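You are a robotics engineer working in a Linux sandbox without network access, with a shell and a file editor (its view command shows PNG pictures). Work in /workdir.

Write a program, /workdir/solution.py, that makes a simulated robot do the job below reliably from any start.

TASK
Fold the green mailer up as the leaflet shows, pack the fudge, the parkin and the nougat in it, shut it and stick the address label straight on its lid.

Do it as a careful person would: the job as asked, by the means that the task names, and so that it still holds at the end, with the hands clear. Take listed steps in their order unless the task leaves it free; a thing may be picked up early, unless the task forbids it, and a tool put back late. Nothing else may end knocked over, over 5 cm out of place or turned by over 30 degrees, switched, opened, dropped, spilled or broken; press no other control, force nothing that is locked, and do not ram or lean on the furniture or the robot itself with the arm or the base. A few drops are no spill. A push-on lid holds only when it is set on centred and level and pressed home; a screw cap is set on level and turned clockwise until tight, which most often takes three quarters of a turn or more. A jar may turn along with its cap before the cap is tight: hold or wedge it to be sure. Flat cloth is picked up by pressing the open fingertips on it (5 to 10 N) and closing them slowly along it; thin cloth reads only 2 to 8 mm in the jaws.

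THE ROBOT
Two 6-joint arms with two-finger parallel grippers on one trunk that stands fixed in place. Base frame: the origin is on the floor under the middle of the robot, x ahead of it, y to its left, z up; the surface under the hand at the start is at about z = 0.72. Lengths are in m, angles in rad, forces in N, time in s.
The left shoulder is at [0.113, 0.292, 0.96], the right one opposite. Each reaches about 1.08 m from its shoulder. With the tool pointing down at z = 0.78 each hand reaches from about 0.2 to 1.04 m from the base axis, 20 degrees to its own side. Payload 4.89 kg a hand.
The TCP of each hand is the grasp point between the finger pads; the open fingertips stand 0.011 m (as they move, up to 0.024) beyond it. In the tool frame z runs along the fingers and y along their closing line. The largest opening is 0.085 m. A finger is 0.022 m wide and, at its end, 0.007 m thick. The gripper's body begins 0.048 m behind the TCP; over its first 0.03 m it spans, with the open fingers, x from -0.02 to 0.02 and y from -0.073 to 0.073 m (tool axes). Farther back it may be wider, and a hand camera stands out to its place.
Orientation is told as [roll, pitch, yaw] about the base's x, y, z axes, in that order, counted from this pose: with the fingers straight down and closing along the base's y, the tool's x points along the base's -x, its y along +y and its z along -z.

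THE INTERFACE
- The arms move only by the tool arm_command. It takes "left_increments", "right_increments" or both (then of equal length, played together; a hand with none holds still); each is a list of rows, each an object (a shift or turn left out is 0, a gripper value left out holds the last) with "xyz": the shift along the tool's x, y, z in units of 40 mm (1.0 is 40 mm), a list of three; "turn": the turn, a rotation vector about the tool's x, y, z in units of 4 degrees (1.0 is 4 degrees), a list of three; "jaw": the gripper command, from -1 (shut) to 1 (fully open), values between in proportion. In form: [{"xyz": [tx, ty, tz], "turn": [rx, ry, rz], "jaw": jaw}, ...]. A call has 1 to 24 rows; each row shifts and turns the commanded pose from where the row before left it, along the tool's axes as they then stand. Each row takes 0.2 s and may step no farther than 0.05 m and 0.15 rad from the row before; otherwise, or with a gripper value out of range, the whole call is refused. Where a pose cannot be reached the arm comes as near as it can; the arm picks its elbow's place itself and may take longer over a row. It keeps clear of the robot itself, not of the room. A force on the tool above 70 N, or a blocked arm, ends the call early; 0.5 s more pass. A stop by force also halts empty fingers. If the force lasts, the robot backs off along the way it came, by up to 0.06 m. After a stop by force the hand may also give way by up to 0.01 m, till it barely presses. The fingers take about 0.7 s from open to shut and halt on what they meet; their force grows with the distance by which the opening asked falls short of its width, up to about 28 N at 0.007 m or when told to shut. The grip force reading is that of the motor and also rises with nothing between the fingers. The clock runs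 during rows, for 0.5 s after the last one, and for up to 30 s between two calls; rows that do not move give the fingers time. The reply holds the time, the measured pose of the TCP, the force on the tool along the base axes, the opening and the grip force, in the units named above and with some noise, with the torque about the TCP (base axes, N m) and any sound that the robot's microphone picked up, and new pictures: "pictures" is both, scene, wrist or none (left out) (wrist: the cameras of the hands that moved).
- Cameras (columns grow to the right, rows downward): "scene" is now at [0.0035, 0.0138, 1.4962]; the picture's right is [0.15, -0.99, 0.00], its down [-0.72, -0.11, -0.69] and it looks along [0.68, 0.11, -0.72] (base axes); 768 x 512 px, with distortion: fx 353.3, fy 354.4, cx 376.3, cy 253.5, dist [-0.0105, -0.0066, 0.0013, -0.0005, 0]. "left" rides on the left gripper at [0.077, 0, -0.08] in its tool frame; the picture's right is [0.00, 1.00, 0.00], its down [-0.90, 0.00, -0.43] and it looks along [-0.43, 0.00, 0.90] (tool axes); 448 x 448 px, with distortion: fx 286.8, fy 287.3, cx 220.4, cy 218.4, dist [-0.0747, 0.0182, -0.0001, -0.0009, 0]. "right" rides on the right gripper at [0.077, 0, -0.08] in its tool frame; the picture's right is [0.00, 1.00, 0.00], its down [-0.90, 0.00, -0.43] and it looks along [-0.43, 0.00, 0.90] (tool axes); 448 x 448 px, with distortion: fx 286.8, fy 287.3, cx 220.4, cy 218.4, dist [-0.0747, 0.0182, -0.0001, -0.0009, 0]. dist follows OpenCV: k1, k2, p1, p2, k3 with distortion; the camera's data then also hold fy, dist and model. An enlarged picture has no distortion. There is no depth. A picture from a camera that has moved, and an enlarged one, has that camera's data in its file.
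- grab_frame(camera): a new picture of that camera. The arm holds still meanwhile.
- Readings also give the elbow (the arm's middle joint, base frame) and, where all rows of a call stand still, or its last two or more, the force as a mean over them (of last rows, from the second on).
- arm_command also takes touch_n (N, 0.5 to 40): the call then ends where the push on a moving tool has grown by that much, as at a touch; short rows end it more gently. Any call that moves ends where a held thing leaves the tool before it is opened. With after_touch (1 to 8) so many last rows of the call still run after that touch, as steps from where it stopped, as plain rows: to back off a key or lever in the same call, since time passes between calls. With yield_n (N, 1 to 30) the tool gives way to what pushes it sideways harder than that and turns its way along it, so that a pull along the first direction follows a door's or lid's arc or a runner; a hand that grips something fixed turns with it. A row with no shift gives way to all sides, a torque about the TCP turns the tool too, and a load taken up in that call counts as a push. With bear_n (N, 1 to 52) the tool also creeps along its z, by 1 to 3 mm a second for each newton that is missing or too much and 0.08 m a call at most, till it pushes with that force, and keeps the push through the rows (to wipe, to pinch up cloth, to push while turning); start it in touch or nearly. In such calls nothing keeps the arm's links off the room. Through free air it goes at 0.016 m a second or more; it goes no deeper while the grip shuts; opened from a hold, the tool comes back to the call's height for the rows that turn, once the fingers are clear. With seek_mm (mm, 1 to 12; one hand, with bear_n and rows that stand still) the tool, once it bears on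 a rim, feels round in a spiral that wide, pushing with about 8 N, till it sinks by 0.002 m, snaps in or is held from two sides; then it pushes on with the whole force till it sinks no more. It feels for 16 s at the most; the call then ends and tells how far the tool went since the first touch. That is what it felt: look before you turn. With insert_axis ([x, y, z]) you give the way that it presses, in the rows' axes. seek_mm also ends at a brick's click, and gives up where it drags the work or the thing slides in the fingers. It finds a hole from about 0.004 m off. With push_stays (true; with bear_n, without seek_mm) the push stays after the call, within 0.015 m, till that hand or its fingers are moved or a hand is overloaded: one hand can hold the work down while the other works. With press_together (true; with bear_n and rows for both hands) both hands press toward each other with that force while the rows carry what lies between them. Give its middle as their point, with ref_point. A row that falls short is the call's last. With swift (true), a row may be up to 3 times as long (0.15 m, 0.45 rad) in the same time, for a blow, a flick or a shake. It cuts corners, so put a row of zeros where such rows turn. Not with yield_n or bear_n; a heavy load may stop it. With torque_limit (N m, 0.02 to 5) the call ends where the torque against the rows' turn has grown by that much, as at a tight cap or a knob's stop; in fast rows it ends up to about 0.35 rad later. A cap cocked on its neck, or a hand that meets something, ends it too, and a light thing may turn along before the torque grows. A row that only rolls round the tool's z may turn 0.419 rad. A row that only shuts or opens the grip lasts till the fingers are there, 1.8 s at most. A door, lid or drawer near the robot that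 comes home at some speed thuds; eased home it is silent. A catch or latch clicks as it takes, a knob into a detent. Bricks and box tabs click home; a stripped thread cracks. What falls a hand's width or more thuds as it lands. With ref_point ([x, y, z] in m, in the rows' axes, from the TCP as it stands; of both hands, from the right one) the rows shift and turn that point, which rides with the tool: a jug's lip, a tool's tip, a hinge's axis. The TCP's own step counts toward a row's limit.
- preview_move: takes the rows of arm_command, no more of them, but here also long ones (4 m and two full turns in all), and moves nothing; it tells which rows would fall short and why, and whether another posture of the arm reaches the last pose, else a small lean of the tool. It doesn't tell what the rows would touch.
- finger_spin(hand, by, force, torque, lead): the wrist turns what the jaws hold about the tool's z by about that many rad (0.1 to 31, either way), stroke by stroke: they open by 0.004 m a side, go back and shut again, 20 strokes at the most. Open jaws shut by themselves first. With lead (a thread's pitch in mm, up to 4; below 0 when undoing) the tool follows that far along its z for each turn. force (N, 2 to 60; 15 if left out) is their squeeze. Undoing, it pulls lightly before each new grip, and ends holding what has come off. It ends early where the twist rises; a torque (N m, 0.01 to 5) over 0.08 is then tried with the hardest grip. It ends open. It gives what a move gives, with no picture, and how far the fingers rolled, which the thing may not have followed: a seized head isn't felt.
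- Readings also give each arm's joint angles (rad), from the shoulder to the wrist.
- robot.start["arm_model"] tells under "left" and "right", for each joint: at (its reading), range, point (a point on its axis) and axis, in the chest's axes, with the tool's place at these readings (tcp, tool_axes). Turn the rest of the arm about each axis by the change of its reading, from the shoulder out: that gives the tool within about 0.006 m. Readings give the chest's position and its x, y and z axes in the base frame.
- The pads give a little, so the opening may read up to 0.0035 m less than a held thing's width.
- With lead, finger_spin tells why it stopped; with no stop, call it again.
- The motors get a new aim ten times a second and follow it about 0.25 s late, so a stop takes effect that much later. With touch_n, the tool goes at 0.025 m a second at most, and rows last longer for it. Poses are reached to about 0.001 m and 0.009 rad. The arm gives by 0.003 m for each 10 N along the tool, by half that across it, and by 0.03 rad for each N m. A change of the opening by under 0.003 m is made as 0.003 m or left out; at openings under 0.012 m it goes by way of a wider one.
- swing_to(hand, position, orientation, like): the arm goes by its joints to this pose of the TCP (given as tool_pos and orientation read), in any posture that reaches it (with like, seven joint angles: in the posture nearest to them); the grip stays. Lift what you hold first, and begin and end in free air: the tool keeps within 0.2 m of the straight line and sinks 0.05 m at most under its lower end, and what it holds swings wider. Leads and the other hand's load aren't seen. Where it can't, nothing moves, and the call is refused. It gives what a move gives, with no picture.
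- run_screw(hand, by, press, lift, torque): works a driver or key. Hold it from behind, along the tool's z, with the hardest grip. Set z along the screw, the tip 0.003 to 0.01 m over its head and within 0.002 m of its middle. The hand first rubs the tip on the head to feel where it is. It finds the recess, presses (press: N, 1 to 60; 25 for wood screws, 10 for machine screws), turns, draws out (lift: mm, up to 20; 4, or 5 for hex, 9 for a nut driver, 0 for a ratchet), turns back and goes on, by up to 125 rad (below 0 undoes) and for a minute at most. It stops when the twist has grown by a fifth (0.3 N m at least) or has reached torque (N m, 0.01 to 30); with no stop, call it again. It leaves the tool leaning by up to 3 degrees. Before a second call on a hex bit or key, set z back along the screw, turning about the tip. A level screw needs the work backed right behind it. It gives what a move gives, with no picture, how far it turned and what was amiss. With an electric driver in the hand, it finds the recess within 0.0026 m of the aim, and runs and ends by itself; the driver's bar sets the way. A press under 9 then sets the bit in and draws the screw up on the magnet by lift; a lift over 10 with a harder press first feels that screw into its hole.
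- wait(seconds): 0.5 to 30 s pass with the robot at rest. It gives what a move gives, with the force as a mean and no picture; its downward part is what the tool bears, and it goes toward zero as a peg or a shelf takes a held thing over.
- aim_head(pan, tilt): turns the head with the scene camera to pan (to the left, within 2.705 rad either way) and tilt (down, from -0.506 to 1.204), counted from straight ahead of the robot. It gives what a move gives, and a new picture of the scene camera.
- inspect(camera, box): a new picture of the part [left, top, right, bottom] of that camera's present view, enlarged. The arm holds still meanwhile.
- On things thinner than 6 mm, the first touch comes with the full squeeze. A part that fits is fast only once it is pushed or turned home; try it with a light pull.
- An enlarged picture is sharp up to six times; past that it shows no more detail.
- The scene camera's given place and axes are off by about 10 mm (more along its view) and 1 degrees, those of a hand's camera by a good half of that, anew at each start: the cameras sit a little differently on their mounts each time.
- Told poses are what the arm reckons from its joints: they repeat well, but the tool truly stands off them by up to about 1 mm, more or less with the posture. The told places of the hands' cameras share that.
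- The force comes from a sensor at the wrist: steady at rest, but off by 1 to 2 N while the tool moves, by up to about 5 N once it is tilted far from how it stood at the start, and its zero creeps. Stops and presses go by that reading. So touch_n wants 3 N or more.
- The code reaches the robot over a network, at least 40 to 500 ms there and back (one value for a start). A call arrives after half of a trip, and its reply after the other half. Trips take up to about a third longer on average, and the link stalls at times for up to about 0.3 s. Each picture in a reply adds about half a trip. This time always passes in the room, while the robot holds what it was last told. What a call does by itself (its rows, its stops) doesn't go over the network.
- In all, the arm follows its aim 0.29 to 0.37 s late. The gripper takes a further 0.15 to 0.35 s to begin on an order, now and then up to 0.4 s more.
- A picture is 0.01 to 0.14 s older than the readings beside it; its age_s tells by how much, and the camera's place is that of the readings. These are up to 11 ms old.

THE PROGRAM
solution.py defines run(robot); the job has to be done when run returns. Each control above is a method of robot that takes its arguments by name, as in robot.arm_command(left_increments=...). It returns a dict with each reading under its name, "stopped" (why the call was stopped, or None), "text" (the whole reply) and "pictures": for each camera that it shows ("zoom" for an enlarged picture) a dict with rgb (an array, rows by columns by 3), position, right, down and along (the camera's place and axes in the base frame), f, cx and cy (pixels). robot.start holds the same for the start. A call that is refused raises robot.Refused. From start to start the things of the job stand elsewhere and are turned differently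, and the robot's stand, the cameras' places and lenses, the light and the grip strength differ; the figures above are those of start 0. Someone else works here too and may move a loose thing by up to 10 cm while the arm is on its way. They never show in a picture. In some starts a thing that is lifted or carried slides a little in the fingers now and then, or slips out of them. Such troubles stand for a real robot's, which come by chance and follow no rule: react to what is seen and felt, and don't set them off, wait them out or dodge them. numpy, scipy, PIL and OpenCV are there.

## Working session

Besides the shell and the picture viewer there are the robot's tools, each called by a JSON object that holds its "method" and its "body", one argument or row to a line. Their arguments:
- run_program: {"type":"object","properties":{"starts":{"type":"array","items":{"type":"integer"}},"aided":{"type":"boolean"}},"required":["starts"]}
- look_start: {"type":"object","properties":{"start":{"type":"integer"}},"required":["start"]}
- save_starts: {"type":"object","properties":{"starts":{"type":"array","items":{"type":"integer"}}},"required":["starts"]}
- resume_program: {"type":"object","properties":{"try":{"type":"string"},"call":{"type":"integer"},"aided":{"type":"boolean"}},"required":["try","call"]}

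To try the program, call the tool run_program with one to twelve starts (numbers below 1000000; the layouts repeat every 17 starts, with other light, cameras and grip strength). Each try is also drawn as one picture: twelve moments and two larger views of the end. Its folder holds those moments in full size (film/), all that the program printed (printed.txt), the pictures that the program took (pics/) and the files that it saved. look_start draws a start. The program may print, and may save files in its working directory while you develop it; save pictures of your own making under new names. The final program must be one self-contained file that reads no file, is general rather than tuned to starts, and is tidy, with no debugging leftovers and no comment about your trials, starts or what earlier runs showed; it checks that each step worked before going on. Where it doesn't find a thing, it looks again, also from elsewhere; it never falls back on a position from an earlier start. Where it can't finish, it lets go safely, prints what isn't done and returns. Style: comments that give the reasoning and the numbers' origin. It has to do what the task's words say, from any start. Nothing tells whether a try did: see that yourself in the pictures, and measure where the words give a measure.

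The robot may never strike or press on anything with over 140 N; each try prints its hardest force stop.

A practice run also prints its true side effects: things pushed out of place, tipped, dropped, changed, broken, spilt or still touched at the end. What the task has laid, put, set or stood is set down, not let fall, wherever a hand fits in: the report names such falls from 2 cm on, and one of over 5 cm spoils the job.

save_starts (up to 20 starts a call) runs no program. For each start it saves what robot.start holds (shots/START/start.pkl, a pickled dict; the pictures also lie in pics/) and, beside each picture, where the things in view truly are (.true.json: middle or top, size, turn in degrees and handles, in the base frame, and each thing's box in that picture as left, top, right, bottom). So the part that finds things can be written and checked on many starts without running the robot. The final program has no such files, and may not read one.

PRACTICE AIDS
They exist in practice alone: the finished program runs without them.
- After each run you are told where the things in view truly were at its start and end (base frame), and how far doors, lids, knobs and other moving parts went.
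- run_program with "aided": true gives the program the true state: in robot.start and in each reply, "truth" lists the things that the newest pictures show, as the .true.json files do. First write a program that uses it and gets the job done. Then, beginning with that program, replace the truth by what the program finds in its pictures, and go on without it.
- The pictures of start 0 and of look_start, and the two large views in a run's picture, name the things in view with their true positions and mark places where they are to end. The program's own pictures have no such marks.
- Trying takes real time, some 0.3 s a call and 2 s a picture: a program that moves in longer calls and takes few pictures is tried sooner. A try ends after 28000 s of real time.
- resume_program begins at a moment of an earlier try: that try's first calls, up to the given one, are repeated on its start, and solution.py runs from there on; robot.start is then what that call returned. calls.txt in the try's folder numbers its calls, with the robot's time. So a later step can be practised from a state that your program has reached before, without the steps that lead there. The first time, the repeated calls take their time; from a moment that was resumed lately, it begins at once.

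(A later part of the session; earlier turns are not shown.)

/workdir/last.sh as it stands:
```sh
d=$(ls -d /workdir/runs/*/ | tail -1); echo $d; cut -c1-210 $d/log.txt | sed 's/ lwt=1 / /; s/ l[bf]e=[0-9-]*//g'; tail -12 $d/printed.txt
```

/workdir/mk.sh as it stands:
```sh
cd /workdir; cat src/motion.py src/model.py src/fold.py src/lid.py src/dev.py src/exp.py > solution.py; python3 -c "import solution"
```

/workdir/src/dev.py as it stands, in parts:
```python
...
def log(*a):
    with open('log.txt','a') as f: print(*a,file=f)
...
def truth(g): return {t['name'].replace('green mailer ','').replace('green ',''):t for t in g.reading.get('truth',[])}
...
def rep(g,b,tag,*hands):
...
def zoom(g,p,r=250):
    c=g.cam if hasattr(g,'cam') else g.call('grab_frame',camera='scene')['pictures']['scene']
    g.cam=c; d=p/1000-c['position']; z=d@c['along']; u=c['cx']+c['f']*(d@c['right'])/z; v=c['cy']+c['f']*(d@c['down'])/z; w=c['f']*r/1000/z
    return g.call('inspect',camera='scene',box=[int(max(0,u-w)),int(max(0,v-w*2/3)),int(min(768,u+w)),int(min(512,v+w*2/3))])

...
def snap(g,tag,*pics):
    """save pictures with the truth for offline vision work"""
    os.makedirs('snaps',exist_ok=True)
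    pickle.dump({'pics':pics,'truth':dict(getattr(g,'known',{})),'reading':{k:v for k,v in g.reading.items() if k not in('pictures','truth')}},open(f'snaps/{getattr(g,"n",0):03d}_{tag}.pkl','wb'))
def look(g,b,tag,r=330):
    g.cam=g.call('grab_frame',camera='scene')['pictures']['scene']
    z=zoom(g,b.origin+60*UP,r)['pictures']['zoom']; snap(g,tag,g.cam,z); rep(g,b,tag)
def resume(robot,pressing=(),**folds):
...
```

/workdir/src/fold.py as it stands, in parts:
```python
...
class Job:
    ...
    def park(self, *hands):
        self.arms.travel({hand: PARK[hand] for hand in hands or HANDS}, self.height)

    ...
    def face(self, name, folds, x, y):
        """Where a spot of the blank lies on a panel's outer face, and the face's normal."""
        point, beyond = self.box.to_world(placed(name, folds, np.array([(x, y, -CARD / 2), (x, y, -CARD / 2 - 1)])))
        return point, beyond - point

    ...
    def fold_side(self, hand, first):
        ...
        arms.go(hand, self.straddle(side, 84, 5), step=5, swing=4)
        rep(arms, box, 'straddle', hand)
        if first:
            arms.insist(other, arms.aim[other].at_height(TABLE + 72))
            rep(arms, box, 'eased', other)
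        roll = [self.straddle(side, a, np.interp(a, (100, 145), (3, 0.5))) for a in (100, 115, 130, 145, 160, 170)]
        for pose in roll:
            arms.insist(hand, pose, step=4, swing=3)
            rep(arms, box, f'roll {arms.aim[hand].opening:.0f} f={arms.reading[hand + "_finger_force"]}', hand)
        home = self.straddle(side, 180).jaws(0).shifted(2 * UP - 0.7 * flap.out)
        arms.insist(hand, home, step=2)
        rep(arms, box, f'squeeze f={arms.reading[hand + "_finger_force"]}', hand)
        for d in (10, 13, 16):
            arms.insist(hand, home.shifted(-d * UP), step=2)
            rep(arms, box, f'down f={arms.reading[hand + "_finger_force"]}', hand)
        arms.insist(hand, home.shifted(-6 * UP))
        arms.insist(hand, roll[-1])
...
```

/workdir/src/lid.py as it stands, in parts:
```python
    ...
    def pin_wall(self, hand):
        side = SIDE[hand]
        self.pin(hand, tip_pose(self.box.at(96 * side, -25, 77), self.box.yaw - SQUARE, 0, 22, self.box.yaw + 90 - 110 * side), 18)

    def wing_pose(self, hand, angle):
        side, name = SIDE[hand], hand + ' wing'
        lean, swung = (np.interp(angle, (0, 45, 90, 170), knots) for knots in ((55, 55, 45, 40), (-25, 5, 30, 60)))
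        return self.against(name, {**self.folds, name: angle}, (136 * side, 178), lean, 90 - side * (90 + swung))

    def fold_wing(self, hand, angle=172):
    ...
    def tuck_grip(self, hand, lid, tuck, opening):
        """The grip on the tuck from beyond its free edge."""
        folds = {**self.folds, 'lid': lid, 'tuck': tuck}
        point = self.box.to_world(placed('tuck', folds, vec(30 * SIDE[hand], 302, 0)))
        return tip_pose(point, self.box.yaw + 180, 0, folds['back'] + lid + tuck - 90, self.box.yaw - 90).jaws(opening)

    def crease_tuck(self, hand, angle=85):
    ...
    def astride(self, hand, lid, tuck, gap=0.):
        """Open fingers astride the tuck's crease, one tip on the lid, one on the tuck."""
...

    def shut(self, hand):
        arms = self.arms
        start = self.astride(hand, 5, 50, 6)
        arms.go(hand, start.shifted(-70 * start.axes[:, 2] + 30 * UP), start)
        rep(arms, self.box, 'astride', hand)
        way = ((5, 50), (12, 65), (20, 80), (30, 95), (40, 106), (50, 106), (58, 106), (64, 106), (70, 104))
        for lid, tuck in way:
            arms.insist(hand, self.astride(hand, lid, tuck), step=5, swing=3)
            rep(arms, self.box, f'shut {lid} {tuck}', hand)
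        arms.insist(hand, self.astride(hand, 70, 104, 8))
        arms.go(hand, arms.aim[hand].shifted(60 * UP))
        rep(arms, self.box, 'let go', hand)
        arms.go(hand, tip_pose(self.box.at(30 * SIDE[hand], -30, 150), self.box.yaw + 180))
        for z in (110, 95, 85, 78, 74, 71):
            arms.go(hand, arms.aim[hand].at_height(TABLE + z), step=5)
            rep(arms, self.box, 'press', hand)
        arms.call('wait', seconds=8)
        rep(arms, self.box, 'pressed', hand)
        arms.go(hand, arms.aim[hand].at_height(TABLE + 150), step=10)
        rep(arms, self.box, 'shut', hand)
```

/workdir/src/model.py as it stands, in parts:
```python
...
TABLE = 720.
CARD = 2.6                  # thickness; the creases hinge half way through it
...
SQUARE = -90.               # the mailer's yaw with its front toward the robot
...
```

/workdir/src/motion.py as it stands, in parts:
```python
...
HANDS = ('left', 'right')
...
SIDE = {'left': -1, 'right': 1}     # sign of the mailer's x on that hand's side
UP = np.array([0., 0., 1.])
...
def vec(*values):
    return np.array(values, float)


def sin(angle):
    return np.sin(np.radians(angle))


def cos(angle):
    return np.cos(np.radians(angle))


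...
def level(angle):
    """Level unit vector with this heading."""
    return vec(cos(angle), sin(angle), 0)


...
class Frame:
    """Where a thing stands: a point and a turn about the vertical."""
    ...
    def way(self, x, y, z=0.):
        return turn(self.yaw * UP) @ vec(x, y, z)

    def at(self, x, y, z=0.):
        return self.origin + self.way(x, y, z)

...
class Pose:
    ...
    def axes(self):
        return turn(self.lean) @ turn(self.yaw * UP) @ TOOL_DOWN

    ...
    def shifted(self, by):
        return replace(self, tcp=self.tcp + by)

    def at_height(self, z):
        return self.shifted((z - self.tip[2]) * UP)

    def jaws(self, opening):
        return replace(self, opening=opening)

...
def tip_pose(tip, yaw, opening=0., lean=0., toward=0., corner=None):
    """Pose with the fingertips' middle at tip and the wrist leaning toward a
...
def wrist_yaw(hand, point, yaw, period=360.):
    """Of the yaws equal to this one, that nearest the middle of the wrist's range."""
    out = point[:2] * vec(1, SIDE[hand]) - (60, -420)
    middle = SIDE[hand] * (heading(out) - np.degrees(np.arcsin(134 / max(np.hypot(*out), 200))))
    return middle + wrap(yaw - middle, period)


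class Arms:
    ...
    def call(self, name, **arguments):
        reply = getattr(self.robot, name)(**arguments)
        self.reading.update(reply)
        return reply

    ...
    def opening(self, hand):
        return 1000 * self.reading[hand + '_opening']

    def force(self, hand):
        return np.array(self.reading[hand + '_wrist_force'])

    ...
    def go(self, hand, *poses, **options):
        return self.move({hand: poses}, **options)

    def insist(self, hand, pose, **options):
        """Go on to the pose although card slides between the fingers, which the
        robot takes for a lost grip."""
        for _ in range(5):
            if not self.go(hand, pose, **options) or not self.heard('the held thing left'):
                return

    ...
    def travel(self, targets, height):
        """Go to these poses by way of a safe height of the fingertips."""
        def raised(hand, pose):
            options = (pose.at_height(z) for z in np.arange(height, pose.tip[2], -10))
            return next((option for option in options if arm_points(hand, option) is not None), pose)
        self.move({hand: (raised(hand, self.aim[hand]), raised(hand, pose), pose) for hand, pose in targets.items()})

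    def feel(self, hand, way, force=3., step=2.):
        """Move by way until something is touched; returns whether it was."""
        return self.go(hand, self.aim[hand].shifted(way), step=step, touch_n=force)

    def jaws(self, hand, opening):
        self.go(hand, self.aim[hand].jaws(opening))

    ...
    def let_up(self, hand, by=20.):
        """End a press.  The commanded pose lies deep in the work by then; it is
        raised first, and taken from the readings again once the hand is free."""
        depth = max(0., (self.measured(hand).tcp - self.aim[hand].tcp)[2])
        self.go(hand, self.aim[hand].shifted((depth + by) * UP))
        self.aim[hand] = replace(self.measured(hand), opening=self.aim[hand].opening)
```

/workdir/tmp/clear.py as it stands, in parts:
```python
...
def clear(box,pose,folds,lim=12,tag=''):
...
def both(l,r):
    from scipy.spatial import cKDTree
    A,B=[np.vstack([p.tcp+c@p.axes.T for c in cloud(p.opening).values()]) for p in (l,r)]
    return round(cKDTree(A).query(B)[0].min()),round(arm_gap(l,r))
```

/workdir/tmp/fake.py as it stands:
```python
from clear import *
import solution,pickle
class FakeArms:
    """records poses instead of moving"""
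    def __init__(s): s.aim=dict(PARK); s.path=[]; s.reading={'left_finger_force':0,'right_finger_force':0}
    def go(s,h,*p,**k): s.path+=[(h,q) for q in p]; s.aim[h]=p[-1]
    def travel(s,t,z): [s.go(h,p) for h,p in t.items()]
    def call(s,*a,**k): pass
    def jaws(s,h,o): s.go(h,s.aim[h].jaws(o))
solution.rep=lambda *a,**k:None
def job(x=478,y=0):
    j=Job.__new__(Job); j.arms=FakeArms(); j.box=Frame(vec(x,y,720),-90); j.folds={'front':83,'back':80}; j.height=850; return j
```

View /workdir/start0/pics/000_scene.png

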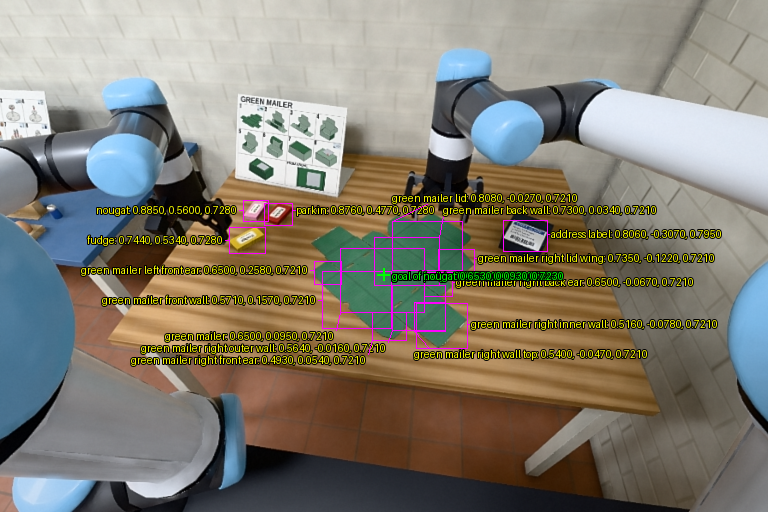

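View /workdir/runs/031_start0/pics/234_zoom.png

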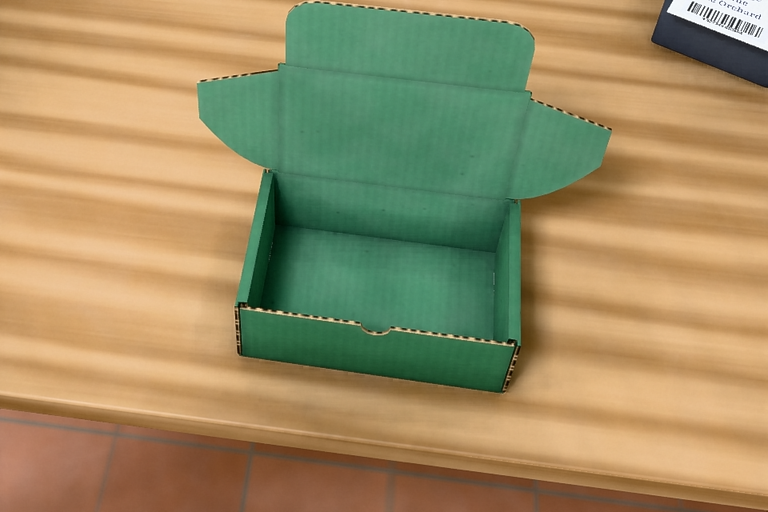

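```bash
cd /workdir; cut -c1-230 runs/031_start0/log.txt | tail -40; tail -5 runs/031_start0/calls.txt | cut -c1-200; cat runs/031_start0/printed.txt | tail -30; ls runs/ | head -50
```

```text
[18 341s] side 88 |r tip=[120.2 -20. 137.8] e=[0.1 0.1 0. ] F=[ 1. -0.8 0.4] o=55.9 bw=89 fw=92 lbe=86 lfe=85 lwt=1 l=-1 rbe=89 rfe=89 riw=6 row=82 rwt=7 box=[-0. 1. 2.],-91.0,0
[21 350s] straddle |r tip=[ 72.7 -20.2 70.5] e=[ 0.1 -0.2 1.2] F=[ 0.8 -1.4 1.9] o=84.7 bw=89 fw=92 lbe=86 lfe=85 lwt=1 l=-1 rbe=90 rfe=90 riw=12 row=90 rwt=68 box=[-0. 1. 1.],-91.0,0
   [22]> stopped in row 1 (left hand): the held thing left the tool; the commanded pose is now the measured one
[22 351s] eased |l tip=[-102.3 -1.3 70.6] e=[0. 0. 0.] F=[-0.7 -1.2 2.2] o=50.9 bw=87 fw=92 lbe=86 lfe=84 lwt=1 l=-1 rbe=90 rfe=90 riw=12 row=90 rwt=68 box=[-0. 1. 1.],-91.0,0
[23 353s] roll 79 f=7.4 |r tip=[ 72.3 -20. 57.8] e=[1. 0. 4.7] F=[ 1.8 -3.8 13.6] o=82.3 bw=87 fw=92 lbe=86 lfe=84 lwt=1 l=-1 rbe=90 rfe=90 riw=25 row=90 rwt=68 box=[-0. 1. 1.],-91.0,0
[24 355s] roll 72 f=1.1 |r tip=[ 72.5 -20.7 38.3] e=[-0.4 -0.7 -0.2] F=[ 0.4 -0.2 1.4] o=72.5 bw=86 fw=90 lbe=86 lfe=84 lwt=1 l=-1 rbe=90 rfe=90 riw=24 row=90 rwt=90 box=[-0. 1. 1.],-91.0,0
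[25 357s] roll 60 f=1.0 |r tip=[ 76.2 -21.2 28.7] e=[-0.3 -1.2 -0. ] F=[-1.1 0.6 2.1] o=59.5 bw=86 fw=90 lbe=85 lfe=84 lwt=1 l=-1 rbe=90 rfe=90 riw=31 row=89 rwt=98 box=[-1. 1. 1.],-91.0,0
[26 359s] roll 46 f=0.7 |r tip=[ 82.2 -20.7 22.8] e=[ 0.1 -0.8 0.4] F=[-0.5 -0.5 1.6] o=46.1 bw=86 fw=90 lbe=85 lfe=84 lwt=1 l=-1 rbe=90 rfe=90 riw=48 row=89 rwt=98 box=[-3. 1. 1.],-91.0,0
[27 360s] roll 31 f=0.9 |r tip=[ 89.4 -20.4 16.3] e=[ 0. -0.5 0.7] F=[-0.5 0.2 1.9] o=31.7 bw=86 fw=90 lbe=85 lfe=82 lwt=1 l=-1 rbe=90 rfe=90 riw=62 row=89 rwt=98 box=[-1. 1. 1.],-91.0,0
[28 362s] roll 21 f=14.0 |r tip=[ 93.1 -21. 15.4] e=[-1.2 -1. 2.6] F=[-2.2 -2. 8.8] o=24.7 bw=85 fw=89 lbe=85 lfe=80 lwt=1 l=-1 rbe=90 rfe=90 riw=77 row=89 rwt=88 box=[1. 1. 1.],-91.0,0
[29 364s] squeeze f=27.9 |r tip=[ 98.9 -21.3 15. ] e=[-0.5 -1.3 1.6] F=[-1.7 -0.5 6.2] o=9.1 bw=84 fw=89 lbe=85 lfe=80 lwt=1 l=-1 rbe=90 rfe=90 riw=108 row=90 rwt=72 box=[-1. -0. 1.],-91.0,0
   [30]> heard: click, click
[30 366s] down f=27.9 |r tip=[ 99.2 -21.4 13.9] e=[-0.3 -1.4 10.5] F=[ 2.8 -6. 30.4] o=9.1 bw=84 fw=89 lbe=85 lfe=80 lwt=1 l=-1 rbe=90 rfe=90 riw=100 row=90 rwt=80 box=[-1. -0. 1.],-91.0,0
[31 367s] down f=28.1 |r tip=[ 99. -20.7 11.3] e=[-0.5 -0.8 10.9] F=[ 3.2 -5.7 30.3] o=9.1 bw=87 fw=89 lbe=85 lfe=80 lwt=1 l=-1 rbe=90 rfe=90 riw=98 row=90 rwt=82 box=[-1. -0. 1.],-91.0,0
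[32 369s] down f=27.9 |r tip=[ 99. -20.4 8.6] e=[-0.5 -0.5 11.2] F=[ 3.7 -6.1 30.4] o=9.1 bw=87 fw=89 lbe=85 lfe=80 lwt=1 l=-1 rbe=90 rfe=90 riw=97 row=90 rwt=83 box=[-1. -0. 1.],-91.0,0
[34 372s] open |r tip=[ 94.2 -21.3 12.4] e=[-0.4 -1.2 -0.2] F=[0.5 0.1 0.4] o=21.1 bw=88 fw=90 lbe=85 lfe=80 lwt=1 l=-1 rbe=90 rfe=90 riw=96 row=90 rwt=83 box=[-1. -0. 1.],-91.0,0
[37 376s] up |r tip=[ 71.3 -20.7 51.7] e=[ 0.2 -0.7 -0.2] F=[ 0.2 -0.7 0.3] o=79.2 bw=88 fw=90 lbe=85 lfe=81 lwt=1 l=-1 rbe=90 rfe=90 riw=96 row=90 rwt=83 box=[-3. -0. 1.],-92.0,0
[41 382s] side box=[-3. -0. 1.],-92.0,0
[49 400s] floor 0.4 |l tip=[-279.1 -18.6 0.6] e=[-0.4 0.1 0. ] F=[-0. 0.5 0.6] o=56.4 bw=88 fw=90 lwt=1 rbe=90 rfe=90 riw=96 row=90 rwt=83 box=[-3. -0. 1.],-91.0,0
[50 403s] edge |l tip=[-271.6 -19. 0.8] e=[ 0. -0.3 0.2] F=[-1.5 0.9 0.6] o=56.4 bw=88 fw=90 lwt=1 rbe=90 rfe=90 riw=96 row=90 rwt=83 box=[-3. -0. 1.],-91.0,0
[51 405s] preload |l tip=[-270.8 -18.8 0.5] e=[-2.1 -0.2 0. ] F=[-8.8 0. 0.6] o=55.9 bw=88 fw=90 lwt=1 rbe=90 rfe=90 riw=96 row=90 rwt=83 box=[-3. -0. 1.],-91.0,0
[52 408s] lifted |l tip=[-268.7 -17.4 13.2] e=[-1.6 -0.3 0.7] F=[-5.3 0.7 0.3] o=56.4 bw=88 fw=90 liw=5 low=3 lwt=6 rbe=90 rfe=90 riw=96 row=90 rwt=83 box=[-3. -0. 1.],-91.0,0
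[53 410s] handed |l tip=[-268.5 -19.7 12.3] e=[-1.5 -0.1 0.6] F=[-5.9 0.7 0.7] o=55.9 bw=88 fw=90 liw=8 low=1 lwt=8 rbe=90 rfe=90 riw=96 row=90 rwt=83 box=[-3. -0. 1.],-91.0,0
side at [479.06304251   3.61170277 720.        ]
[56 418s] side 88 |l tip=[-119.8 -20.4 137.9] e=[ 0.2 -0.3 0. ] F=[-0.9 -0.1 -0.1] o=56.4 bw=88 fw=88 liw=7 lwt=7 rbe=90 rfe=90 riw=96 row=90 rwt=83 box=[-1. -0. 1.],-91.0,0
[59 427s] straddle |l tip=[-72.1 -19.9 69.4] e=[0.1 0.1 1. ] F=[-1. 0.4 0.9] o=82.3 lbe=90 lfe=90 liw=10 low=90 lwt=71 rbe=90 rfe=90 riw=96 row=90 rwt=83 box=[-1. 1. 1.],-91.0,0
[60 429s] roll 79 f=0.6 |l tip=[-70.8 -20. 53.2] e=[0.4 0. 1.1] F=[-0.7 -0.2 1.2] o=79.7 lbe=90 lfe=90 liw=10 low=90 lwt=86 rbe=90 rfe=90 riw=96 row=90 rwt=83 box=[-1. 1. 1.],-91.0,0
[61 430s] roll 72 f=0.6 |l tip=[-73.1 -20.4 38.7] e=[-0.2 -0.3 0.3] F=[0.4 0.1 1.8] o=72.0 lbe=90 lfe=90 liw=12 low=90 lwt=100 rbe=90 rfe=90 riw=96 row=90 rwt=83 box=[-1. 1. 1.],-91.0,0
[62 432s] roll 60 f=2.1 |l tip=[-77. -19.8 29.6] e=[-0.3 0.1 1.1] F=[-1.8 0.4 2.6] o=58.8 lbe=90 lfe=90 liw=28 low=90 lwt=100 rbe=90 rfe=90 riw=96 row=90 rwt=83 box=[-1. 1. 1.],-91.0,0
[63 434s] roll 46 f=3.4 |l tip=[-82.7 -20.2 23.7] e=[-0.5 -0.3 1.3] F=[-3.2 1.3 4.1] o=46.3 lbe=90 lfe=90 liw=43 low=90 lwt=100 rbe=90 rfe=90 riw=96 row=90 rwt=83 box=[-1. 1. 1.],-91.0,0
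[64 436s] roll 31 f=3.4 |l tip=[-89.9 -20.3 18. ] e=[-0.7 -0.2 2.3] F=[-4.8 -1.2 6.5] o=32.4 lbe=90 lfe=90 liw=58 low=90 lwt=100 rbe=90 rfe=90 riw=96 row=90 rwt=83 box=[-1. 1. 1.],-91.0,0
[65 438s] roll 21 f=15.6 |l tip=[-93.5 -20.2 15.4] e=[ 0.7 -0.1 2.6] F=[1.9 0.5 7.8] o=25.2 lbe=90 lfe=90 liw=75 low=89 lwt=90 rbe=90 rfe=90 riw=96 row=90 rwt=83 box=[-1. 1. 1.],-91.0,0
[66 440s] squeeze f=16.5 |l tip=[-101.3 -20. 15.4] e=[-1.9 -0. 2. ] F=[-7.3 0.3 6.7] o=9.1 lbe=90 lfe=90 liw=109 low=90 lwt=71 rbe=90 rfe=90 riw=96 row=90 rwt=83 box=[-2. 1. 1.],-91.0,0
   [67]> heard: click, click
[67 442s] down f=21.1 |l tip=[-101.2 -19.5 12.2] e=[-1.7 0.5 8.8] F=[-7.4 -3.4 24.1] o=9.1 lbe=90 lfe=90 liw=100 low=90 lwt=80 rbe=90 rfe=90 riw=96 row=90 rwt=83 box=[-1. 1. 1.],-91.0,0
[68 444s] down f=21.5 |l tip=[-101.4 -19.4 9.3] e=[-1.9 0.5 8.9] F=[-8.9 -2.1 24.4] o=9.1 lbe=90 lfe=90 liw=100 low=90 lwt=80 rbe=90 rfe=90 riw=96 row=90 rwt=83 box=[-1. 1. 1.],-91.0,0
[69 445s] down f=21.3 |l tip=[-101.3 -19. 6.7] e=[-1.8 0.9 9.3] F=[-8.6 -2. 24.5] o=9.1 lbe=90 lfe=90 liw=100 low=90 lwt=80 rbe=90 rfe=90 riw=96 row=90 rwt=83 box=[-1. 1. 1.],-91.0,0
[71 448s] open |l tip=[-95.2 -20.5 12.9] e=[-0.5 -0.4 0.3] F=[-3. -1.1 -0.2] o=20.9 lbe=90 lfe=90 liw=99 low=90 lwt=81 rbe=90 rfe=90 riw=96 row=90 rwt=83 box=[-1. -0. 1.],-91.0,0
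[74 453s] up |l tip=[-70.9 -19.8 52.7] e=[0.3 0.2 0.6] F=[-0.6 0.2 -0.5] o=79.7 lbe=90 lfe=90 liw=98 low=90 lwt=81 rbe=90 rfe=90 riw=96 row=90 rwt=83 box=[-1. -0. 1.],-91.0,0
[78 459s] sides box=[-1. -0. 1.],-91.0,0
184 453.4 s arm_command
185 454.7 s arm_command
186 459.0 s arm_command
187 459.3 s grab_frame
188 459.9 s inspect
002_start15
003_start0
004_start0
005_start0
006_start0
007_start0
008_start0
009_start0
010_start0
011_start0
012_start0
013_start0
014_start0
015_start0
016_start0
017_start0
018_start0
019_start0
020_start0
021_start0
022_start0
023_start0
024_start0
025_start0
026_start0
027_start0
028_start0
029_start0
030_start0
031_start0
```

```bash
cd /workdir; cat > src/exp.py <<'EOF'
def tframe(t,z=720): return Frame(vec(t['centre'][0]*1000,t['centre'][1]*1000,z),t['yaw'])
def run(robot):
    j,g,b=resume(robot,front=88,back=88)
    g.call('grab_frame',camera='scene')
    T=dict(truth(g)); log(list(T))
    h='left'
    for name,under,c,yw in (('fudge',0,(744,534),142),('parkin',2,(876,477),165),('nougat',4,(885,560),175)):
        w={'fudge':52,'parkin':55,'nougat':48}[name]
        s=Frame(vec(*c,720),yw)
        yaw=wrist_yaw(h,s.origin,s.yaw,180)
        grip=tip_pose(s.origin+3*UP-6*level(yaw),yaw,w).jaws(80)
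        g.travel({h:grip.shifted(120*UP)},TABLE+150)
        p=g.call('grab_frame',camera=h)['pictures'][h]; snap(g,name,p)
        g.go(h,grip)
        for o in (w+6,w+3,w,w-3) if under else (w+6,0):
            g.jaws(h,o); log(name,o,g.opening(h),g.reading[h+'_finger_force'])
        up=g.aim[h].shifted(100*UP)
        g.go(h,up); log(name,'up',g.opening(h),g.reading[h+'_finger_force'],g.force(h))
        p=g.call('grab_frame',camera=h)['pictures'][h]; snap(g,name+'_held',p)
        k=['fudge','parkin','nougat'].index(name)
        put=replace(tip_pose(b.at(0,-2,CARD+3+16*k),b.yaw+90,w),opening=g.aim[h].opening)
        via=put.shifted(b.way(-160,-40)).at_height(TABLE+110)
        g.go(h,via,put.shifted(b.way(0,-12)).at_height(TABLE+110),put.at_height(TABLE+90),put.shifted(6*UP))
        rep(g,b,'over',h)
        log(g.feel(h,-10*UP,3,1)); rep(g,b,'down',h)
        g.jaws(h,w+10)
        g.go(h,g.aim[h].at_height(TABLE+90),g.aim[h].shifted(b.way(0,-12)).at_height(TABLE+110),replace(via,opening=w+10))
    j.park(); look(g,b,'packed',300)
EOF
sh mk.sh
```

```text
(no output)
```

{"method": "resume_program", "body": {
  "try": "031_start0",
  "call": 186,
  "aided": true
}}

```text
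start 0: the program ran to its end; ended at 541 s after 41 calls; force stops 0; side effects: none; picture: runs/032_start0/film.png
truly, at the start (base frame, m): green mailer middle [0.65, 0.095, 0.721], turned -128.0 degrees; fudge middle [0.744, 0.534, 0.728], turned 142.0 degrees; green mailer inside top [0.653, 0.093, 0.723], turned -128.0 degrees; parkin middle [0.876, 0.477, 0.728], turned 165.0 degrees; nougat middle [0.885, 0.56, 0.728], turned 175.0 degrees; address label middle [0.806, -0.307, 0.795], turned -115.0 degrees; green mailer right outer wall middle [0.564, -0.016, 0.721], turned to 0.0 degrees (shut 90.0, open 0.0); green mailer right wall top middle [0.54, -0.047, 0.721], turned to 0.0 degrees (shut 90.0, open 0.0); green mailer right inner wall middle [0.516, -0.078, 0.721], turned to 0.0 degrees (shut 90.0, open 0.0); green mailer right back ear middle [0.65, -0.067, 0.721], turned to 0.0 degrees (shut 90.0, open 0.0); green mailer right front ear middle [0.493, 0.054, 0.721], turned to -0.0 degrees (shut 90.0, open 0.0); green mailer back wall middle [0.73, 0.034, 0.721], turned to -0.0 degrees (shut 90.0, open 0.0); green mailer front wall middle [0.571, 0.157, 0.721], turned to 0.0 degrees (shut 90.0, open 0.0); green mailer right lid wing middle [0.735, -0.122, 0.721], turned to 0.0 degrees (shut 90.0, open 0.0); green mailer left front ear middle [0.65, 0.258, 0.721], turned to -0.0 degrees (shut 90.0, open 0.0); green mailer lid middle [0.808, -0.027, 0.721], turned to -0.0 degrees (shut 90.0, open 0.0)
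truly, at the end (base frame, m): green mailer middle [0.479, 0.005, 0.721], turned -91.0 degrees; parkin middle [0.484, 0.007, 0.747], turned 179.0 degrees; nougat middle [0.484, 0.007, 0.763], turned 179.0 degrees; address label middle [0.806, -0.307, 0.795], turned -115.0 degrees
truly, parts that move: green mailer right outer wall turns from 90 (shut) to 0 (open) degrees: 0 at the start, 0 to 90.3 on the way, 89.7 at the end; green mailer right wall top turns from 90 (shut) to 0 (open) degrees: 0 at the start, 0 to 98.1 on the way, 83.4 at the end; green mailer right inner wall turns from 90 (shut) to 0 (open) degrees: 0 at the start, 0 to 108.4 on the way, 96 at the end; green mailer right back ear turns from 90 (shut) to 0 (open) degrees: 0 at the start, 0 to 89.9 on the way, 89.6 at the end; green mailer right front ear turns from 90 (shut) to 0 (open) degrees: -0 at the start, -0 to 89.9 on the way, 89.6 at the end; green mailer back wall turns from 90 (shut) to 0 (open) degrees: -0 at the start, -0 to 89.2 on the way, 89.2 at the end; green mailer front wall turns from 90 (shut) to 0 (open) degrees: 0 at the start, 0 to 92.1 on the way, 89.3 at the end; green mailer right lid wing turns from 90 (shut) to 0 (open) degrees: 0 at the start, 0 to 0 on the way, 0 at the end
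```

```bash
cd /workdir; sh last.sh
```

```text
/workdir/runs/032_start0/
['mailer', 'fudge', 'inside', 'parkin', 'nougat', 'address label']
fudge 58 57.6 0.2
fudge 0 48.0 24.4
fudge up 48.0 23.5 [ 0.   0.2 -0.8]
[9 477s] over |l tip=[-1.5 -3.6 10.1] e=[-1.3 -1.6 -0.8] F=[ 0.3 0. -0.2] o=48.0 bw=89 fw=89 liw=98 low=90 lwt=81 rbe=90 rfe=90 riw=96 row=90 box=[0. 0. 1.],-91.0,0
   [10]> stopped in row 6 (left hand): the force on the tool changed by as much as was asked; the commanded pose now lies on the row's line, as far along as the tool got
True
[10 479s] down |l tip=[-1.9 -3.4 7.4] e=[-1.8 -1.3 -0. ] F=[0.5 0.7 0.7] o=48.0 bw=89 fw=89 liw=98 low=90 lwt=81 rbe=90 rfe=90 riw=96 row=90 box=[0. 0. 1.],-91.0,0
parkin 61 61.199999999999996 0.1
parkin 58 58.3 0.1
parkin 55 55.199999999999996 0.3
parkin 52 54.5 7.1
parkin up 54.5 7.3 [-0.2 -0.1 -0.9]
[22 503s] over |l tip=[-0.9 -3.4 27.1] e=[-0.7 -1.3 -0.4] F=[-0. 0.2 -0.1] o=54.5 bw=89 fw=89 liw=98 low=90 lwt=81 rfe=90 riw=96 row=90 rwt=83 box=[0. 0. 1.],-91.0,0
True
[23 505s] down |l tip=[-1.1 -3.4 23.2] e=[-0.9 -1.3 -0. ] F=[ 0.1 -0.4 0.9] o=54.5 bw=89 fw=89 liw=98 low=90 lwt=81 rfe=90 riw=96 row=90 rwt=83 box=[0. 0. 1.],-91.0,0
nougat 54 54.5 0.0
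nougat 51 51.1 0.1
nougat 48 48.5 0.0
nougat 45 47.300000000000004 6.0
nougat up 47.300000000000004 5.5 [ 0.  0. -1.]
[35 531s] over |l tip=[-0.9 -3.2 43.4] e=[-0.7 -1.2 -0. ] F=[ 0.1 0. -0.1] o=47.3 bw=89 fw=89 liw=98 low=90 lwt=81 l=-1 riw=96 row=90 rwt=83 box=[0. 0. 1.],-91.0,0
True
[36 533s] down |l tip=[-1.1 -2.9 40.5] e=[-0.9 -0.9 -0. ] F=[0.4 0.2 0.7] o=47.3 bw=89 fw=89 liw=98 low=90 lwt=81 l=-1 riw=96 row=90 rwt=83 box=[0. 0. 1.],-91.0,0
[41 540s] packed box=[0. 0. 1.],-91.0,0
```

```bash
cd /workdir; tail -4 runs/032_start0/calls.txt
python3 - <<'EOF'
import re
s=open('src/lid.py').read()
s=s.replace("""tip_pose(self.box.at(96 * side, -25, 77), self.box.yaw - SQUARE, 0, 22, self.box.yaw + 90 - 110 * side), 18)""",
"""tip_pose(self.box.at(109 * side, -25, 76), self.box.yaw + 90 + 90 * side, 0, 18, self.box.yaw + 90 - 90 * side), 18)""")
a=s.index("    def shut(self")
s=s[:a]+'''    def on_lid(self, hand, lid, lean, opening):
        """The rear fingertip's inner edge on the lid."""
        point, normal = self.face('lid', {**self.folds, 'lid': lid}, 30 * SIDE[hand], 232)
        across = cos(lean) * self.box.way(0, -1) - sin(lean) * UP
        return tip_pose(point + opening / 2 * across, self.box.yaw + 180, opening, lean, self.box.yaw - 90)

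    def shut(self, hand):
        arms = self.arms
        start = self.astride(hand, 5, 50, 6)
        arms.go(hand, start.shifted(-70 * start.axes[:, 2] + 30 * UP), start)
        rep(arms, self.box, 'astride', hand)
        way = ((5, 50), (12, 65), (20, 80), (30, 95), (40, 106), (50, 106), (58, 106), (64, 106), (70, 104))
        for lid, tuck in way:
            arms.insist(hand, self.astride(hand, lid, tuck), step=5, swing=3)
            rep(arms, self.box, f'shut {lid} {tuck}', hand)
            if lid in (40, 70): zoom(arms, self.box.at(0, 0, 100), 200)
        for lid, lean, opening in ((70, 35, 56), (72, 15, 56), (75, -5, 56), (78, -15, 50), (80, -15, 0), (84, -8, 0), (87, -3, 0), (90, 0, 0), (92, 0, 0)):
            arms.insist(hand, self.on_lid(hand, lid, lean, opening), step=5, swing=4)
            rep(arms, self.box, f'press {lid}', hand)
        zoom(arms, self.box.at(0, 0, 100), 200)
        arms.call('wait', seconds=8)
        rep(arms, self.box, 'pressed', hand)
        arms.go(hand, arms.aim[hand].at_height(TABLE + 150), step=10)
        rep(arms, self.box, 'shut', hand)
'''
open('src/lid.py','w').write(s)
EOF
cat > src/exp.py <<'EOF'
def run(robot):
    j,g,b=resume(robot,front=89,back=89)
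    j.height=TABLE+150
    j.pin_wall('right'); rep(g,b,'pin','right')
    j.fold_wing('left',165)
    g.let_up('right'); j.park(); look(g,b,'wing',300)
    j.pin_wall('left'); rep(g,b,'pin','left')
    j.fold_wing('right',165)
    zoom(g,b.at(0,0,120),250)
    j.crease_tuck('right')
    zoom(g,b.at(0,0,120),250)
EOF
sh mk.sh; cat > tmp/t1.py <<'EOF'
from fake import *
j=job(); j.folds={'front':89,'back':89,**{f'{h} {n}':90 for h in HANDS for n in('outer','top','inner','front ear','back ear','wing')}}
side=-1
pin=tip_pose(j.box.at(109*side,-25,76),j.box.yaw+90+90*side,0,18,j.box.yaw+90-90*side)
for lid,t in((0,0),(0,50),(30,95),(60,106),(80,98),(90,90)): clear(j.box,pin,{**j.folds,'lid':lid,'tuck':t},8,f'pin {lid}')
clear(j.box,pin,{**j.folds,'left wing':0},12,'flat wing')
for lid,lean,o in ((70, 35, 56), (72, 15, 56), (75, -5, 56), (78, -15, 50), (80, -15, 0), (84, -8, 0), (90, 0, 0)):
    p=j.on_lid('right',lid,lean,o); clear(j.box,p,{**j.folds,'lid':lid,'tuck':170-lid},5,f'lid {lid} {both(pin,p)}')
for a in (0,90,165): print(both(pin,j.wing_pose('right',a)))
for a in (0,85): print(both(pin,j.tuck_grip('right',0,a,0)))
for a in ((5,50),(40,106),(70,104)): print(both(pin,j.astride('right',*a)),np.round(j.astride('right',*a).lean))
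EOF
cd tmp; python3 t1.py
```

```text
224 536.8 s arm_command
225 540.0 s arm_command
226 540.4 s grab_frame
227 540.9 s inspect
pin 0 tip~left outer 2, tip~left top 2, tip~left inner 4, tip~left front ear 6
pin 0 tip~left outer 2, tip~left top 2, tip~left inner 4, tip~left front ear 6
pin 30 tip~left outer 2, tip~left top 2, tip~left inner 4, tip~left front ear 6
pin 60 tip~left outer 2, tip~left top 2, tip~left inner 4, tip~left front ear 6, tip~left wing 5
pin 80 tip~left outer 2, tip~left top 2, tip~left inner 4, tip~left front ear 6, tip~left wing 5
pin 90 tip~lid 6, tip~left outer 2, tip~left top 2, tip~left inner 4, tip~left front ear 6, tip~left wing 6
flat wing tip~left outer 2, tip~left top 2, tip~left inner 4, tip~left front ear 6
lid 70 (76, 103) tip~front 4, tip~lid 0
lid 72 (62, 94) tip~lid -0
lid 75 (60, 88) tip~lid 0
lid 78 (59, 86) tip~lid -0
lid 80 (59, 87) tip~lid -0
lid 84 (59, 85) tip~lid -0
lid 90 (60, 84) tip~lid -0
(244, 249)
(190, 197)
(110, 123)
(121, 135)
(70, 97)
(114, 131) [-0. 57. -0.]
(72, 98) [  0. -12.   0.]
(79, 105) [  0. -41.   0.]
```

{"method": "resume_program", "body": {
  "try": "032_start0",
  "call": 225,
  "aided": true
}}

```text
start 0: the program ran to its end; ended at 641 s after 39 calls; force stops 0; side effects: tuck box left roll is still touched; picture: runs/033_start0/film.png
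truly, at the start (base frame, m): green mailer middle [0.65, 0.095, 0.721], turned -128.0 degrees; fudge middle [0.744, 0.534, 0.728], turned 142.0 degrees; green mailer inside top [0.653, 0.093, 0.723], turned -128.0 degrees; parkin middle [0.876, 0.477, 0.728], turned 165.0 degrees; nougat middle [0.885, 0.56, 0.728], turned 175.0 degrees; address label middle [0.806, -0.307, 0.795], turned -115.0 degrees; green mailer right outer wall middle [0.564, -0.016, 0.721], turned to 0.0 degrees (shut 90.0, open 0.0); green mailer right wall top middle [0.54, -0.047, 0.721], turned to 0.0 degrees (shut 90.0, open 0.0); green mailer right inner wall middle [0.516, -0.078, 0.721], turned to 0.0 degrees (shut 90.0, open 0.0); green mailer right back ear middle [0.65, -0.067, 0.721], turned to 0.0 degrees (shut 90.0, open 0.0); green mailer right front ear middle [0.493, 0.054, 0.721], turned to -0.0 degrees (shut 90.0, open 0.0); green mailer back wall middle [0.73, 0.034, 0.721], turned to -0.0 degrees (shut 90.0, open 0.0); green mailer front wall middle [0.571, 0.157, 0.721], turned to 0.0 degrees (shut 90.0, open 0.0); green mailer right lid wing middle [0.735, -0.122, 0.721], turned to 0.0 degrees (shut 90.0, open 0.0); green mailer left front ear middle [0.65, 0.258, 0.721], turned to -0.0 degrees (shut 90.0, open 0.0); green mailer lid middle [0.808, -0.027, 0.721], turned to -0.0 degrees (shut 90.0, open 0.0)
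truly, at the end (base frame, m): green mailer middle [0.48, 0.005, 0.721], turned -91.0 degrees; fudge middle [0.485, 0.007, 0.731], turned 179.0 degrees; green mailer inside top [0.484, 0.005, 0.723], turned -91.0 degrees; parkin middle [0.485, 0.007, 0.747], turned 179.0 degrees; nougat middle [0.485, 0.007, 0.763], turned 179.0 degrees; address label middle [0.806, -0.307, 0.795], turned -115.0 degrees; green mailer left wall top middle [0.481, 0.104, 0.795], turned to 81.0 degrees (shut 90.0, open 0.0); green mailer left front ear middle [0.446, 0.106, 0.757], turned to 90.0 degrees (shut 90.0, open 0.0); green mailer left outer wall middle [0.481, 0.108, 0.758], turned to 90.3 degrees (shut 90.0, open 0.0); green mailer left inner wall middle [0.481, 0.101, 0.76], turned to 98.4 degrees (shut 90.0, open 0.0); green mailer left lid wing middle [0.521, 0.093, 0.858], turned to 96.6 degrees (shut 90.0, open 0.0); green mailer tuck flap middle [0.524, 0.004, 0.942], turned to 48.3 degrees (shut 90.0, open 0.0); green mailer front wall middle [0.416, 0.006, 0.758], turned to 89.5 degrees (shut 90.0, open 0.0); green mailer lid middle [0.547, 0.004, 0.857], turned to -0.9 degrees (shut 90.0, open 0.0); green mailer back wall middle [0.544, 0.004, 0.758], turned to 89.3 degrees (shut 90.0, open 0.0); green mailer right lid wing middle [0.518, -0.084, 0.858], turned to 96.4 degrees (shut 90.0, open 0.0)
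truly, parts that move: green mailer right outer wall turns from 90 (shut) to 0 (open) degrees: 0 at the start, 0 to 90.1 on the way, 89.7 at the end; green mailer right wall top turns from 90 (shut) to 0 (open) degrees: 0 at the start, 0 to 83.5 on the way, 83.5 at the end; green mailer right inner wall turns from 90 (shut) to 0 (open) degrees: 0 at the start, 0 to 96 on the way, 95.9 at the end; green mailer right back ear turns from 90 (shut) to 0 (open) degrees: 0 at the start, 0 to 89.7 on the way, 89.6 at the end; green mailer right front ear turns from 90 (shut) to 0 (open) degrees: -0 at the start, -0 to 89.6 on the way, 89.6 at the end; green mailer back wall turns from 90 (shut) to 0 (open) degrees: -0 at the start, -0 to 89.3 on the way, 89.3 at the end; green mailer front wall turns from 90 (shut) to 0 (open) degrees: 0 at the start, 0 to 89.5 on the way, 89.5 at the end; green mailer right lid wing turns from 90 (shut) to 0 (open) degrees: 0 at the start, 0 to 162.8 on the way, 96.4 at the end
```

```bash
cd /workdir; sh last.sh | sed -E 's/ (l|r)(iw|ow|wt|be|fe)=[0-9-]+//g'; ls runs/033*/pics
```

```text
/workdir/runs/033_start0/
   [2]> stopped in row 8 (right hand): the force on the tool changed by as much as was asked; the commanded pose now lies on the row's line, as far along as the tool got
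[4 549s] pin |r tip=[109.3 -24.6 72.6] e=[0.4 0.3 8.1] F=[ 1. -5.1 22.4] o=0.0 bw=89 fw=89 l=-1 tf=1 box=[0. 0. 1.],-91.0,0
[6 554s] start |l tip=[-136.2 94.8 115. ] e=[-0.2 0.2 -0. ] F=[-0.6 0.5 -0.8] o=0.0 fw=89 l=-1 box=[0. 0. 1.],-91.0,0
[7 556s] wing 45 |l tip=[-132.9 44.3 116.1] e=[-1. 0.6 0.4] F=[-1.8 2.7 -1.9] o=0.0 fw=89 llw=32 box=[0. 0. 2.],-91.0,0
[8 558s] wing 90 |l tip=[-101.2 22.5 116.7] e=[-1. 0.4 0.7] F=[-2.4 1.2 -0.7] o=0.0 llw=86 l=5 box=[0. 0. 1.],-91.0,0
[9 560s] wing 130 |l tip=[-72.2 26.1 116.6] e=[-0.6 0.6 0.7] F=[-2.6 -0.4 -0.7] o=0.0 llw=131 box=[0. 0. 1.],-91.0,0
[10 563s] wing 165 |l tip=[-52.6 44.8 115.3] e=[-0.3 0.5 -0.3] F=[-1.4 -1.6 -0.8] o=0.0 bw=89 llw=163 l=-2 box=[0. 0. 1.],-91.0,0
[11 571s] wing |l tip=[-52.7 44.9 115.3] e=[-0.4 0.6 -0.3] F=[-1.5 -1.5 -0.7] o=0.0 bw=89 llw=162 l=-2 box=[0. 0. 1.],-91.0,0
[12 574s] wing rest |l tip=[-203.5 -2.9 145.8] e=[-0.3 0.9 -0.3] F=[ 0.1 0.5 -1.4] o=0.0 bw=89 fw=89 llw=97 l=-2 box=[0. 0. 1.],-91.0,0
[16 579s] wing box=[0. 0. 1.],-91.0,0
[20 590s] pin |l tip=[-108.2 -24.3 73.5] e=[0.4 0.6 8.4] F=[-0.9 -4. 22.6] o=0.0 bw=89 fw=89 llw=97 l=-2 tf=1 box=[0. 0. 1.],-91.0,0
[22 594s] start |r tip=[136.3 95. 115.3] e=[0.3 0.5 0.3] F=[-1. -0.4 0. ] o=0.0 fw=89 llw=97 box=[0. 0. 1.],-91.0,0
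[23 596s] wing 45 |r tip=[133.3 45.1 116.6] e=[1.4 1.3 0.9] F=[ 1.6 0.6 -0.1] o=0.0 llw=97 rlw=31 box=[0. 0. 2.],-91.0,0
[24 599s] wing 90 |r tip=[101.3 22.8 117.4] e=[1.2 0.8 1.3] F=[ 2. -1.4 1.4] o=0.0 llw=97 rlw=87 box=[0. 0. 1.],-91.0,0
[25 601s] wing 130 |r tip=[ 72.8 26.6 116.6] e=[1.2 0.9 0.6] F=[ 2.4 -2.3 0.1] o=0.0 llw=97 rlw=132 box=[0. 0. 2.],-91.0,0
[26 603s] wing 165 |r tip=[ 52.9 45.1 116.4] e=[0.6 0.7 0.7] F=[ 1.4 -2.6 -0.4] o=0.0 llw=97 l=-2 rlw=163 box=[0. 0. 1.],-91.0,0
[27 610s] wing |r tip=[ 52.9 45.2 116.5] e=[0.6 0.8 0.8] F=[ 1. -2.6 -0.5] o=0.0 llw=97 l=-2 rlw=162 box=[0. 0. 1.],-91.0,0
[28 614s] wing rest |r tip=[203.5 -2.4 146.3] e=[0.2 1.4 0.3] F=[-0.1 -1.4 -0.1] o=0.0 bw=89 fw=90 llw=97 l=-1 rlw=96 box=[0. 0. 1.],-91.0,0
[30 620s] over tuck |r tip=[ 29.7 69.7 252.9] e=[-0.2 1.4 0.4] F=[0.4 0.2 0.8] o=85.2 bw=89 fw=90 llw=97 l=-1 rlw=96 tf=1 box=[0. 0. 1.],-91.0,0
[31 622s] gripped |r tip=[ 29.9 69.7 239.7] e=[-0. 1.6 0.5] F=[ 0.9 -0.5 0.2] o=2.9 bw=89 fw=90 llw=97 l=-1 rlw=96 tf=1 box=[0. 0. 2.],-91.0,0
[32 624s] tuck 30 |r tip=[ 29.8 48.6 235.6] e=[-0.1 0.8 1.6] F=[-0.2 -2.5 1.3] o=3.1 bw=89 fw=90 llw=97 rlw=96 tf=28 box=[0. 0. 1.],-91.0,0
[33 627s] tuck 60 |r tip=[ 29.8 34. 221. ] e=[-0.1 1. 1.4] F=[-0.7 -3.3 1.1] o=3.1 bw=88 fw=90 llw=97 rlw=96 tf=59 box=[0. 0. 1.],-91.0,0
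[34 629s] tuck 85 |r tip=[ 29.8 28.7 204.4] e=[-0.1 1.3 1.4] F=[-1.4 -3.4 -1.4] o=3.1 bw=88 fw=90 llw=97 rlw=96 tf=84 box=[-0. 1. 1.],-91.0,0
[38 641s] tuck rest |r tip=[ 29.9 -10.1 267.7] e=[-0.1 0.7 0.7] F=[ 0.1 -1.6 -0.6] o=50.4 bw=89 fw=90 llw=97 l=-1 rlw=96 tf=48 box=[-0. 1. 1.],-91.0,0
294_scene.json
294_scene.png
295_zoom.json
295_zoom.png
309_zoom.json
309_zoom.png
319_zoom.json
319_zoom.png
```

```bash
cd /workdir; tail -3 runs/033_start0/calls.txt
cat > src/exp.py <<'EOF'
def run(robot):
    j,g,b=resume(robot,{'left':8.4},front=89,back=89)
    j.height=TABLE+150
    j.shut('right')
    g.let_up('left'); j.park(); look(g,b,'shut',250)
    g.call('wait',seconds=20); look(g,b,'shut2',250)
EOF
sh mk.sh; sed -i 's/^d=.*/d=$(ls -d \/workdir\/runs\/*\/ | tail -1); echo $d; cut -c1-260 $d\/log.txt | sed -E "s\/ (l|r)(iw|ow|wt|be|fe)=[0-9-]+\/\/g"; tail -12 $d\/printed.txt/' last.sh; cat last.sh
```

```text
262 639.3 s arm_command
263 640.7 s arm_command
264 641.1 s inspect
d=$(ls -d /workdir/runs/*/ | tail -1); echo $d; cut -c1-260 $d/log.txt | sed -E "s/ (l|r)(iw|ow|wt|be|fe)=[0-9-]+//g"; tail -12 $d/printed.txt
```

{"method": "resume_program", "body": {
  "try": "033_start0",
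  "call": 263,
  "aided": true
}}

```text
start 0: the program ran to its end; ended at 722 s after 32 calls; force stops 0; side effects: none; picture: runs/034_start0/film.png
truly, at the start (base frame, m): green mailer middle [0.65, 0.095, 0.721], turned -128.0 degrees; fudge middle [0.744, 0.534, 0.728], turned 142.0 degrees; green mailer inside top [0.653, 0.093, 0.723], turned -128.0 degrees; parkin middle [0.876, 0.477, 0.728], turned 165.0 degrees; nougat middle [0.885, 0.56, 0.728], turned 175.0 degrees; address label middle [0.806, -0.307, 0.795], turned -115.0 degrees; green mailer right outer wall middle [0.564, -0.016, 0.721], turned to 0.0 degrees (shut 90.0, open 0.0); green mailer right wall top middle [0.54, -0.047, 0.721], turned to 0.0 degrees (shut 90.0, open 0.0); green mailer right inner wall middle [0.516, -0.078, 0.721], turned to 0.0 degrees (shut 90.0, open 0.0); green mailer right back ear middle [0.65, -0.067, 0.721], turned to 0.0 degrees (shut 90.0, open 0.0); green mailer right front ear middle [0.493, 0.054, 0.721], turned to -0.0 degrees (shut 90.0, open 0.0); green mailer back wall middle [0.73, 0.034, 0.721], turned to -0.0 degrees (shut 90.0, open 0.0); green mailer front wall middle [0.571, 0.157, 0.721], turned to 0.0 degrees (shut 90.0, open 0.0); green mailer right lid wing middle [0.735, -0.122, 0.721], turned to 0.0 degrees (shut 90.0, open 0.0); green mailer left front ear middle [0.65, 0.258, 0.721], turned to -0.0 degrees (shut 90.0, open 0.0); green mailer lid middle [0.808, -0.027, 0.721], turned to -0.0 degrees (shut 90.0, open 0.0)
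truly, at the end (base frame, m): green mailer middle [0.48, 0.005, 0.721], turned -91.0 degrees; fudge middle [0.485, 0.007, 0.731], turned 179.0 degrees; green mailer inside top [0.484, 0.005, 0.723], turned -91.0 degrees; parkin middle [0.485, 0.007, 0.747], turned 179.0 degrees; nougat middle [0.485, 0.007, 0.763], turned 179.0 degrees; address label middle [0.806, -0.307, 0.795], turned -115.0 degrees
truly, parts that move: green mailer right outer wall turns from 90 (shut) to 0 (open) degrees: 0 at the start, 0 to 90.1 on the way, 89.7 at the end; green mailer right wall top turns from 90 (shut) to 0 (open) degrees: 0 at the start, 0 to 83.5 on the way, 83.5 at the end; green mailer right inner wall turns from 90 (shut) to 0 (open) degrees: 0 at the start, 0 to 96 on the way, 95.9 at the end; green mailer right back ear turns from 90 (shut) to 0 (open) degrees: 0 at the start, 0 to 0 on the way, 0 at the end; green mailer right front ear turns from 90 (shut) to 0 (open) degrees: -0 at the start, -0 to -0 on the way, -0 at the end; green mailer back wall turns from 90 (shut) to 0 (open) degrees: -0 at the start, -0 to 90.1 on the way, 90.1 at the end; green mailer front wall turns from 90 (shut) to 0 (open) degrees: 0 at the start, 0 to 89.5 on the way, 89.3 at the end; green mailer right lid wing turns from 90 (shut) to 0 (open) degrees: 0 at the start, 0 to 162.8 on the way, 96.3 at the end
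```

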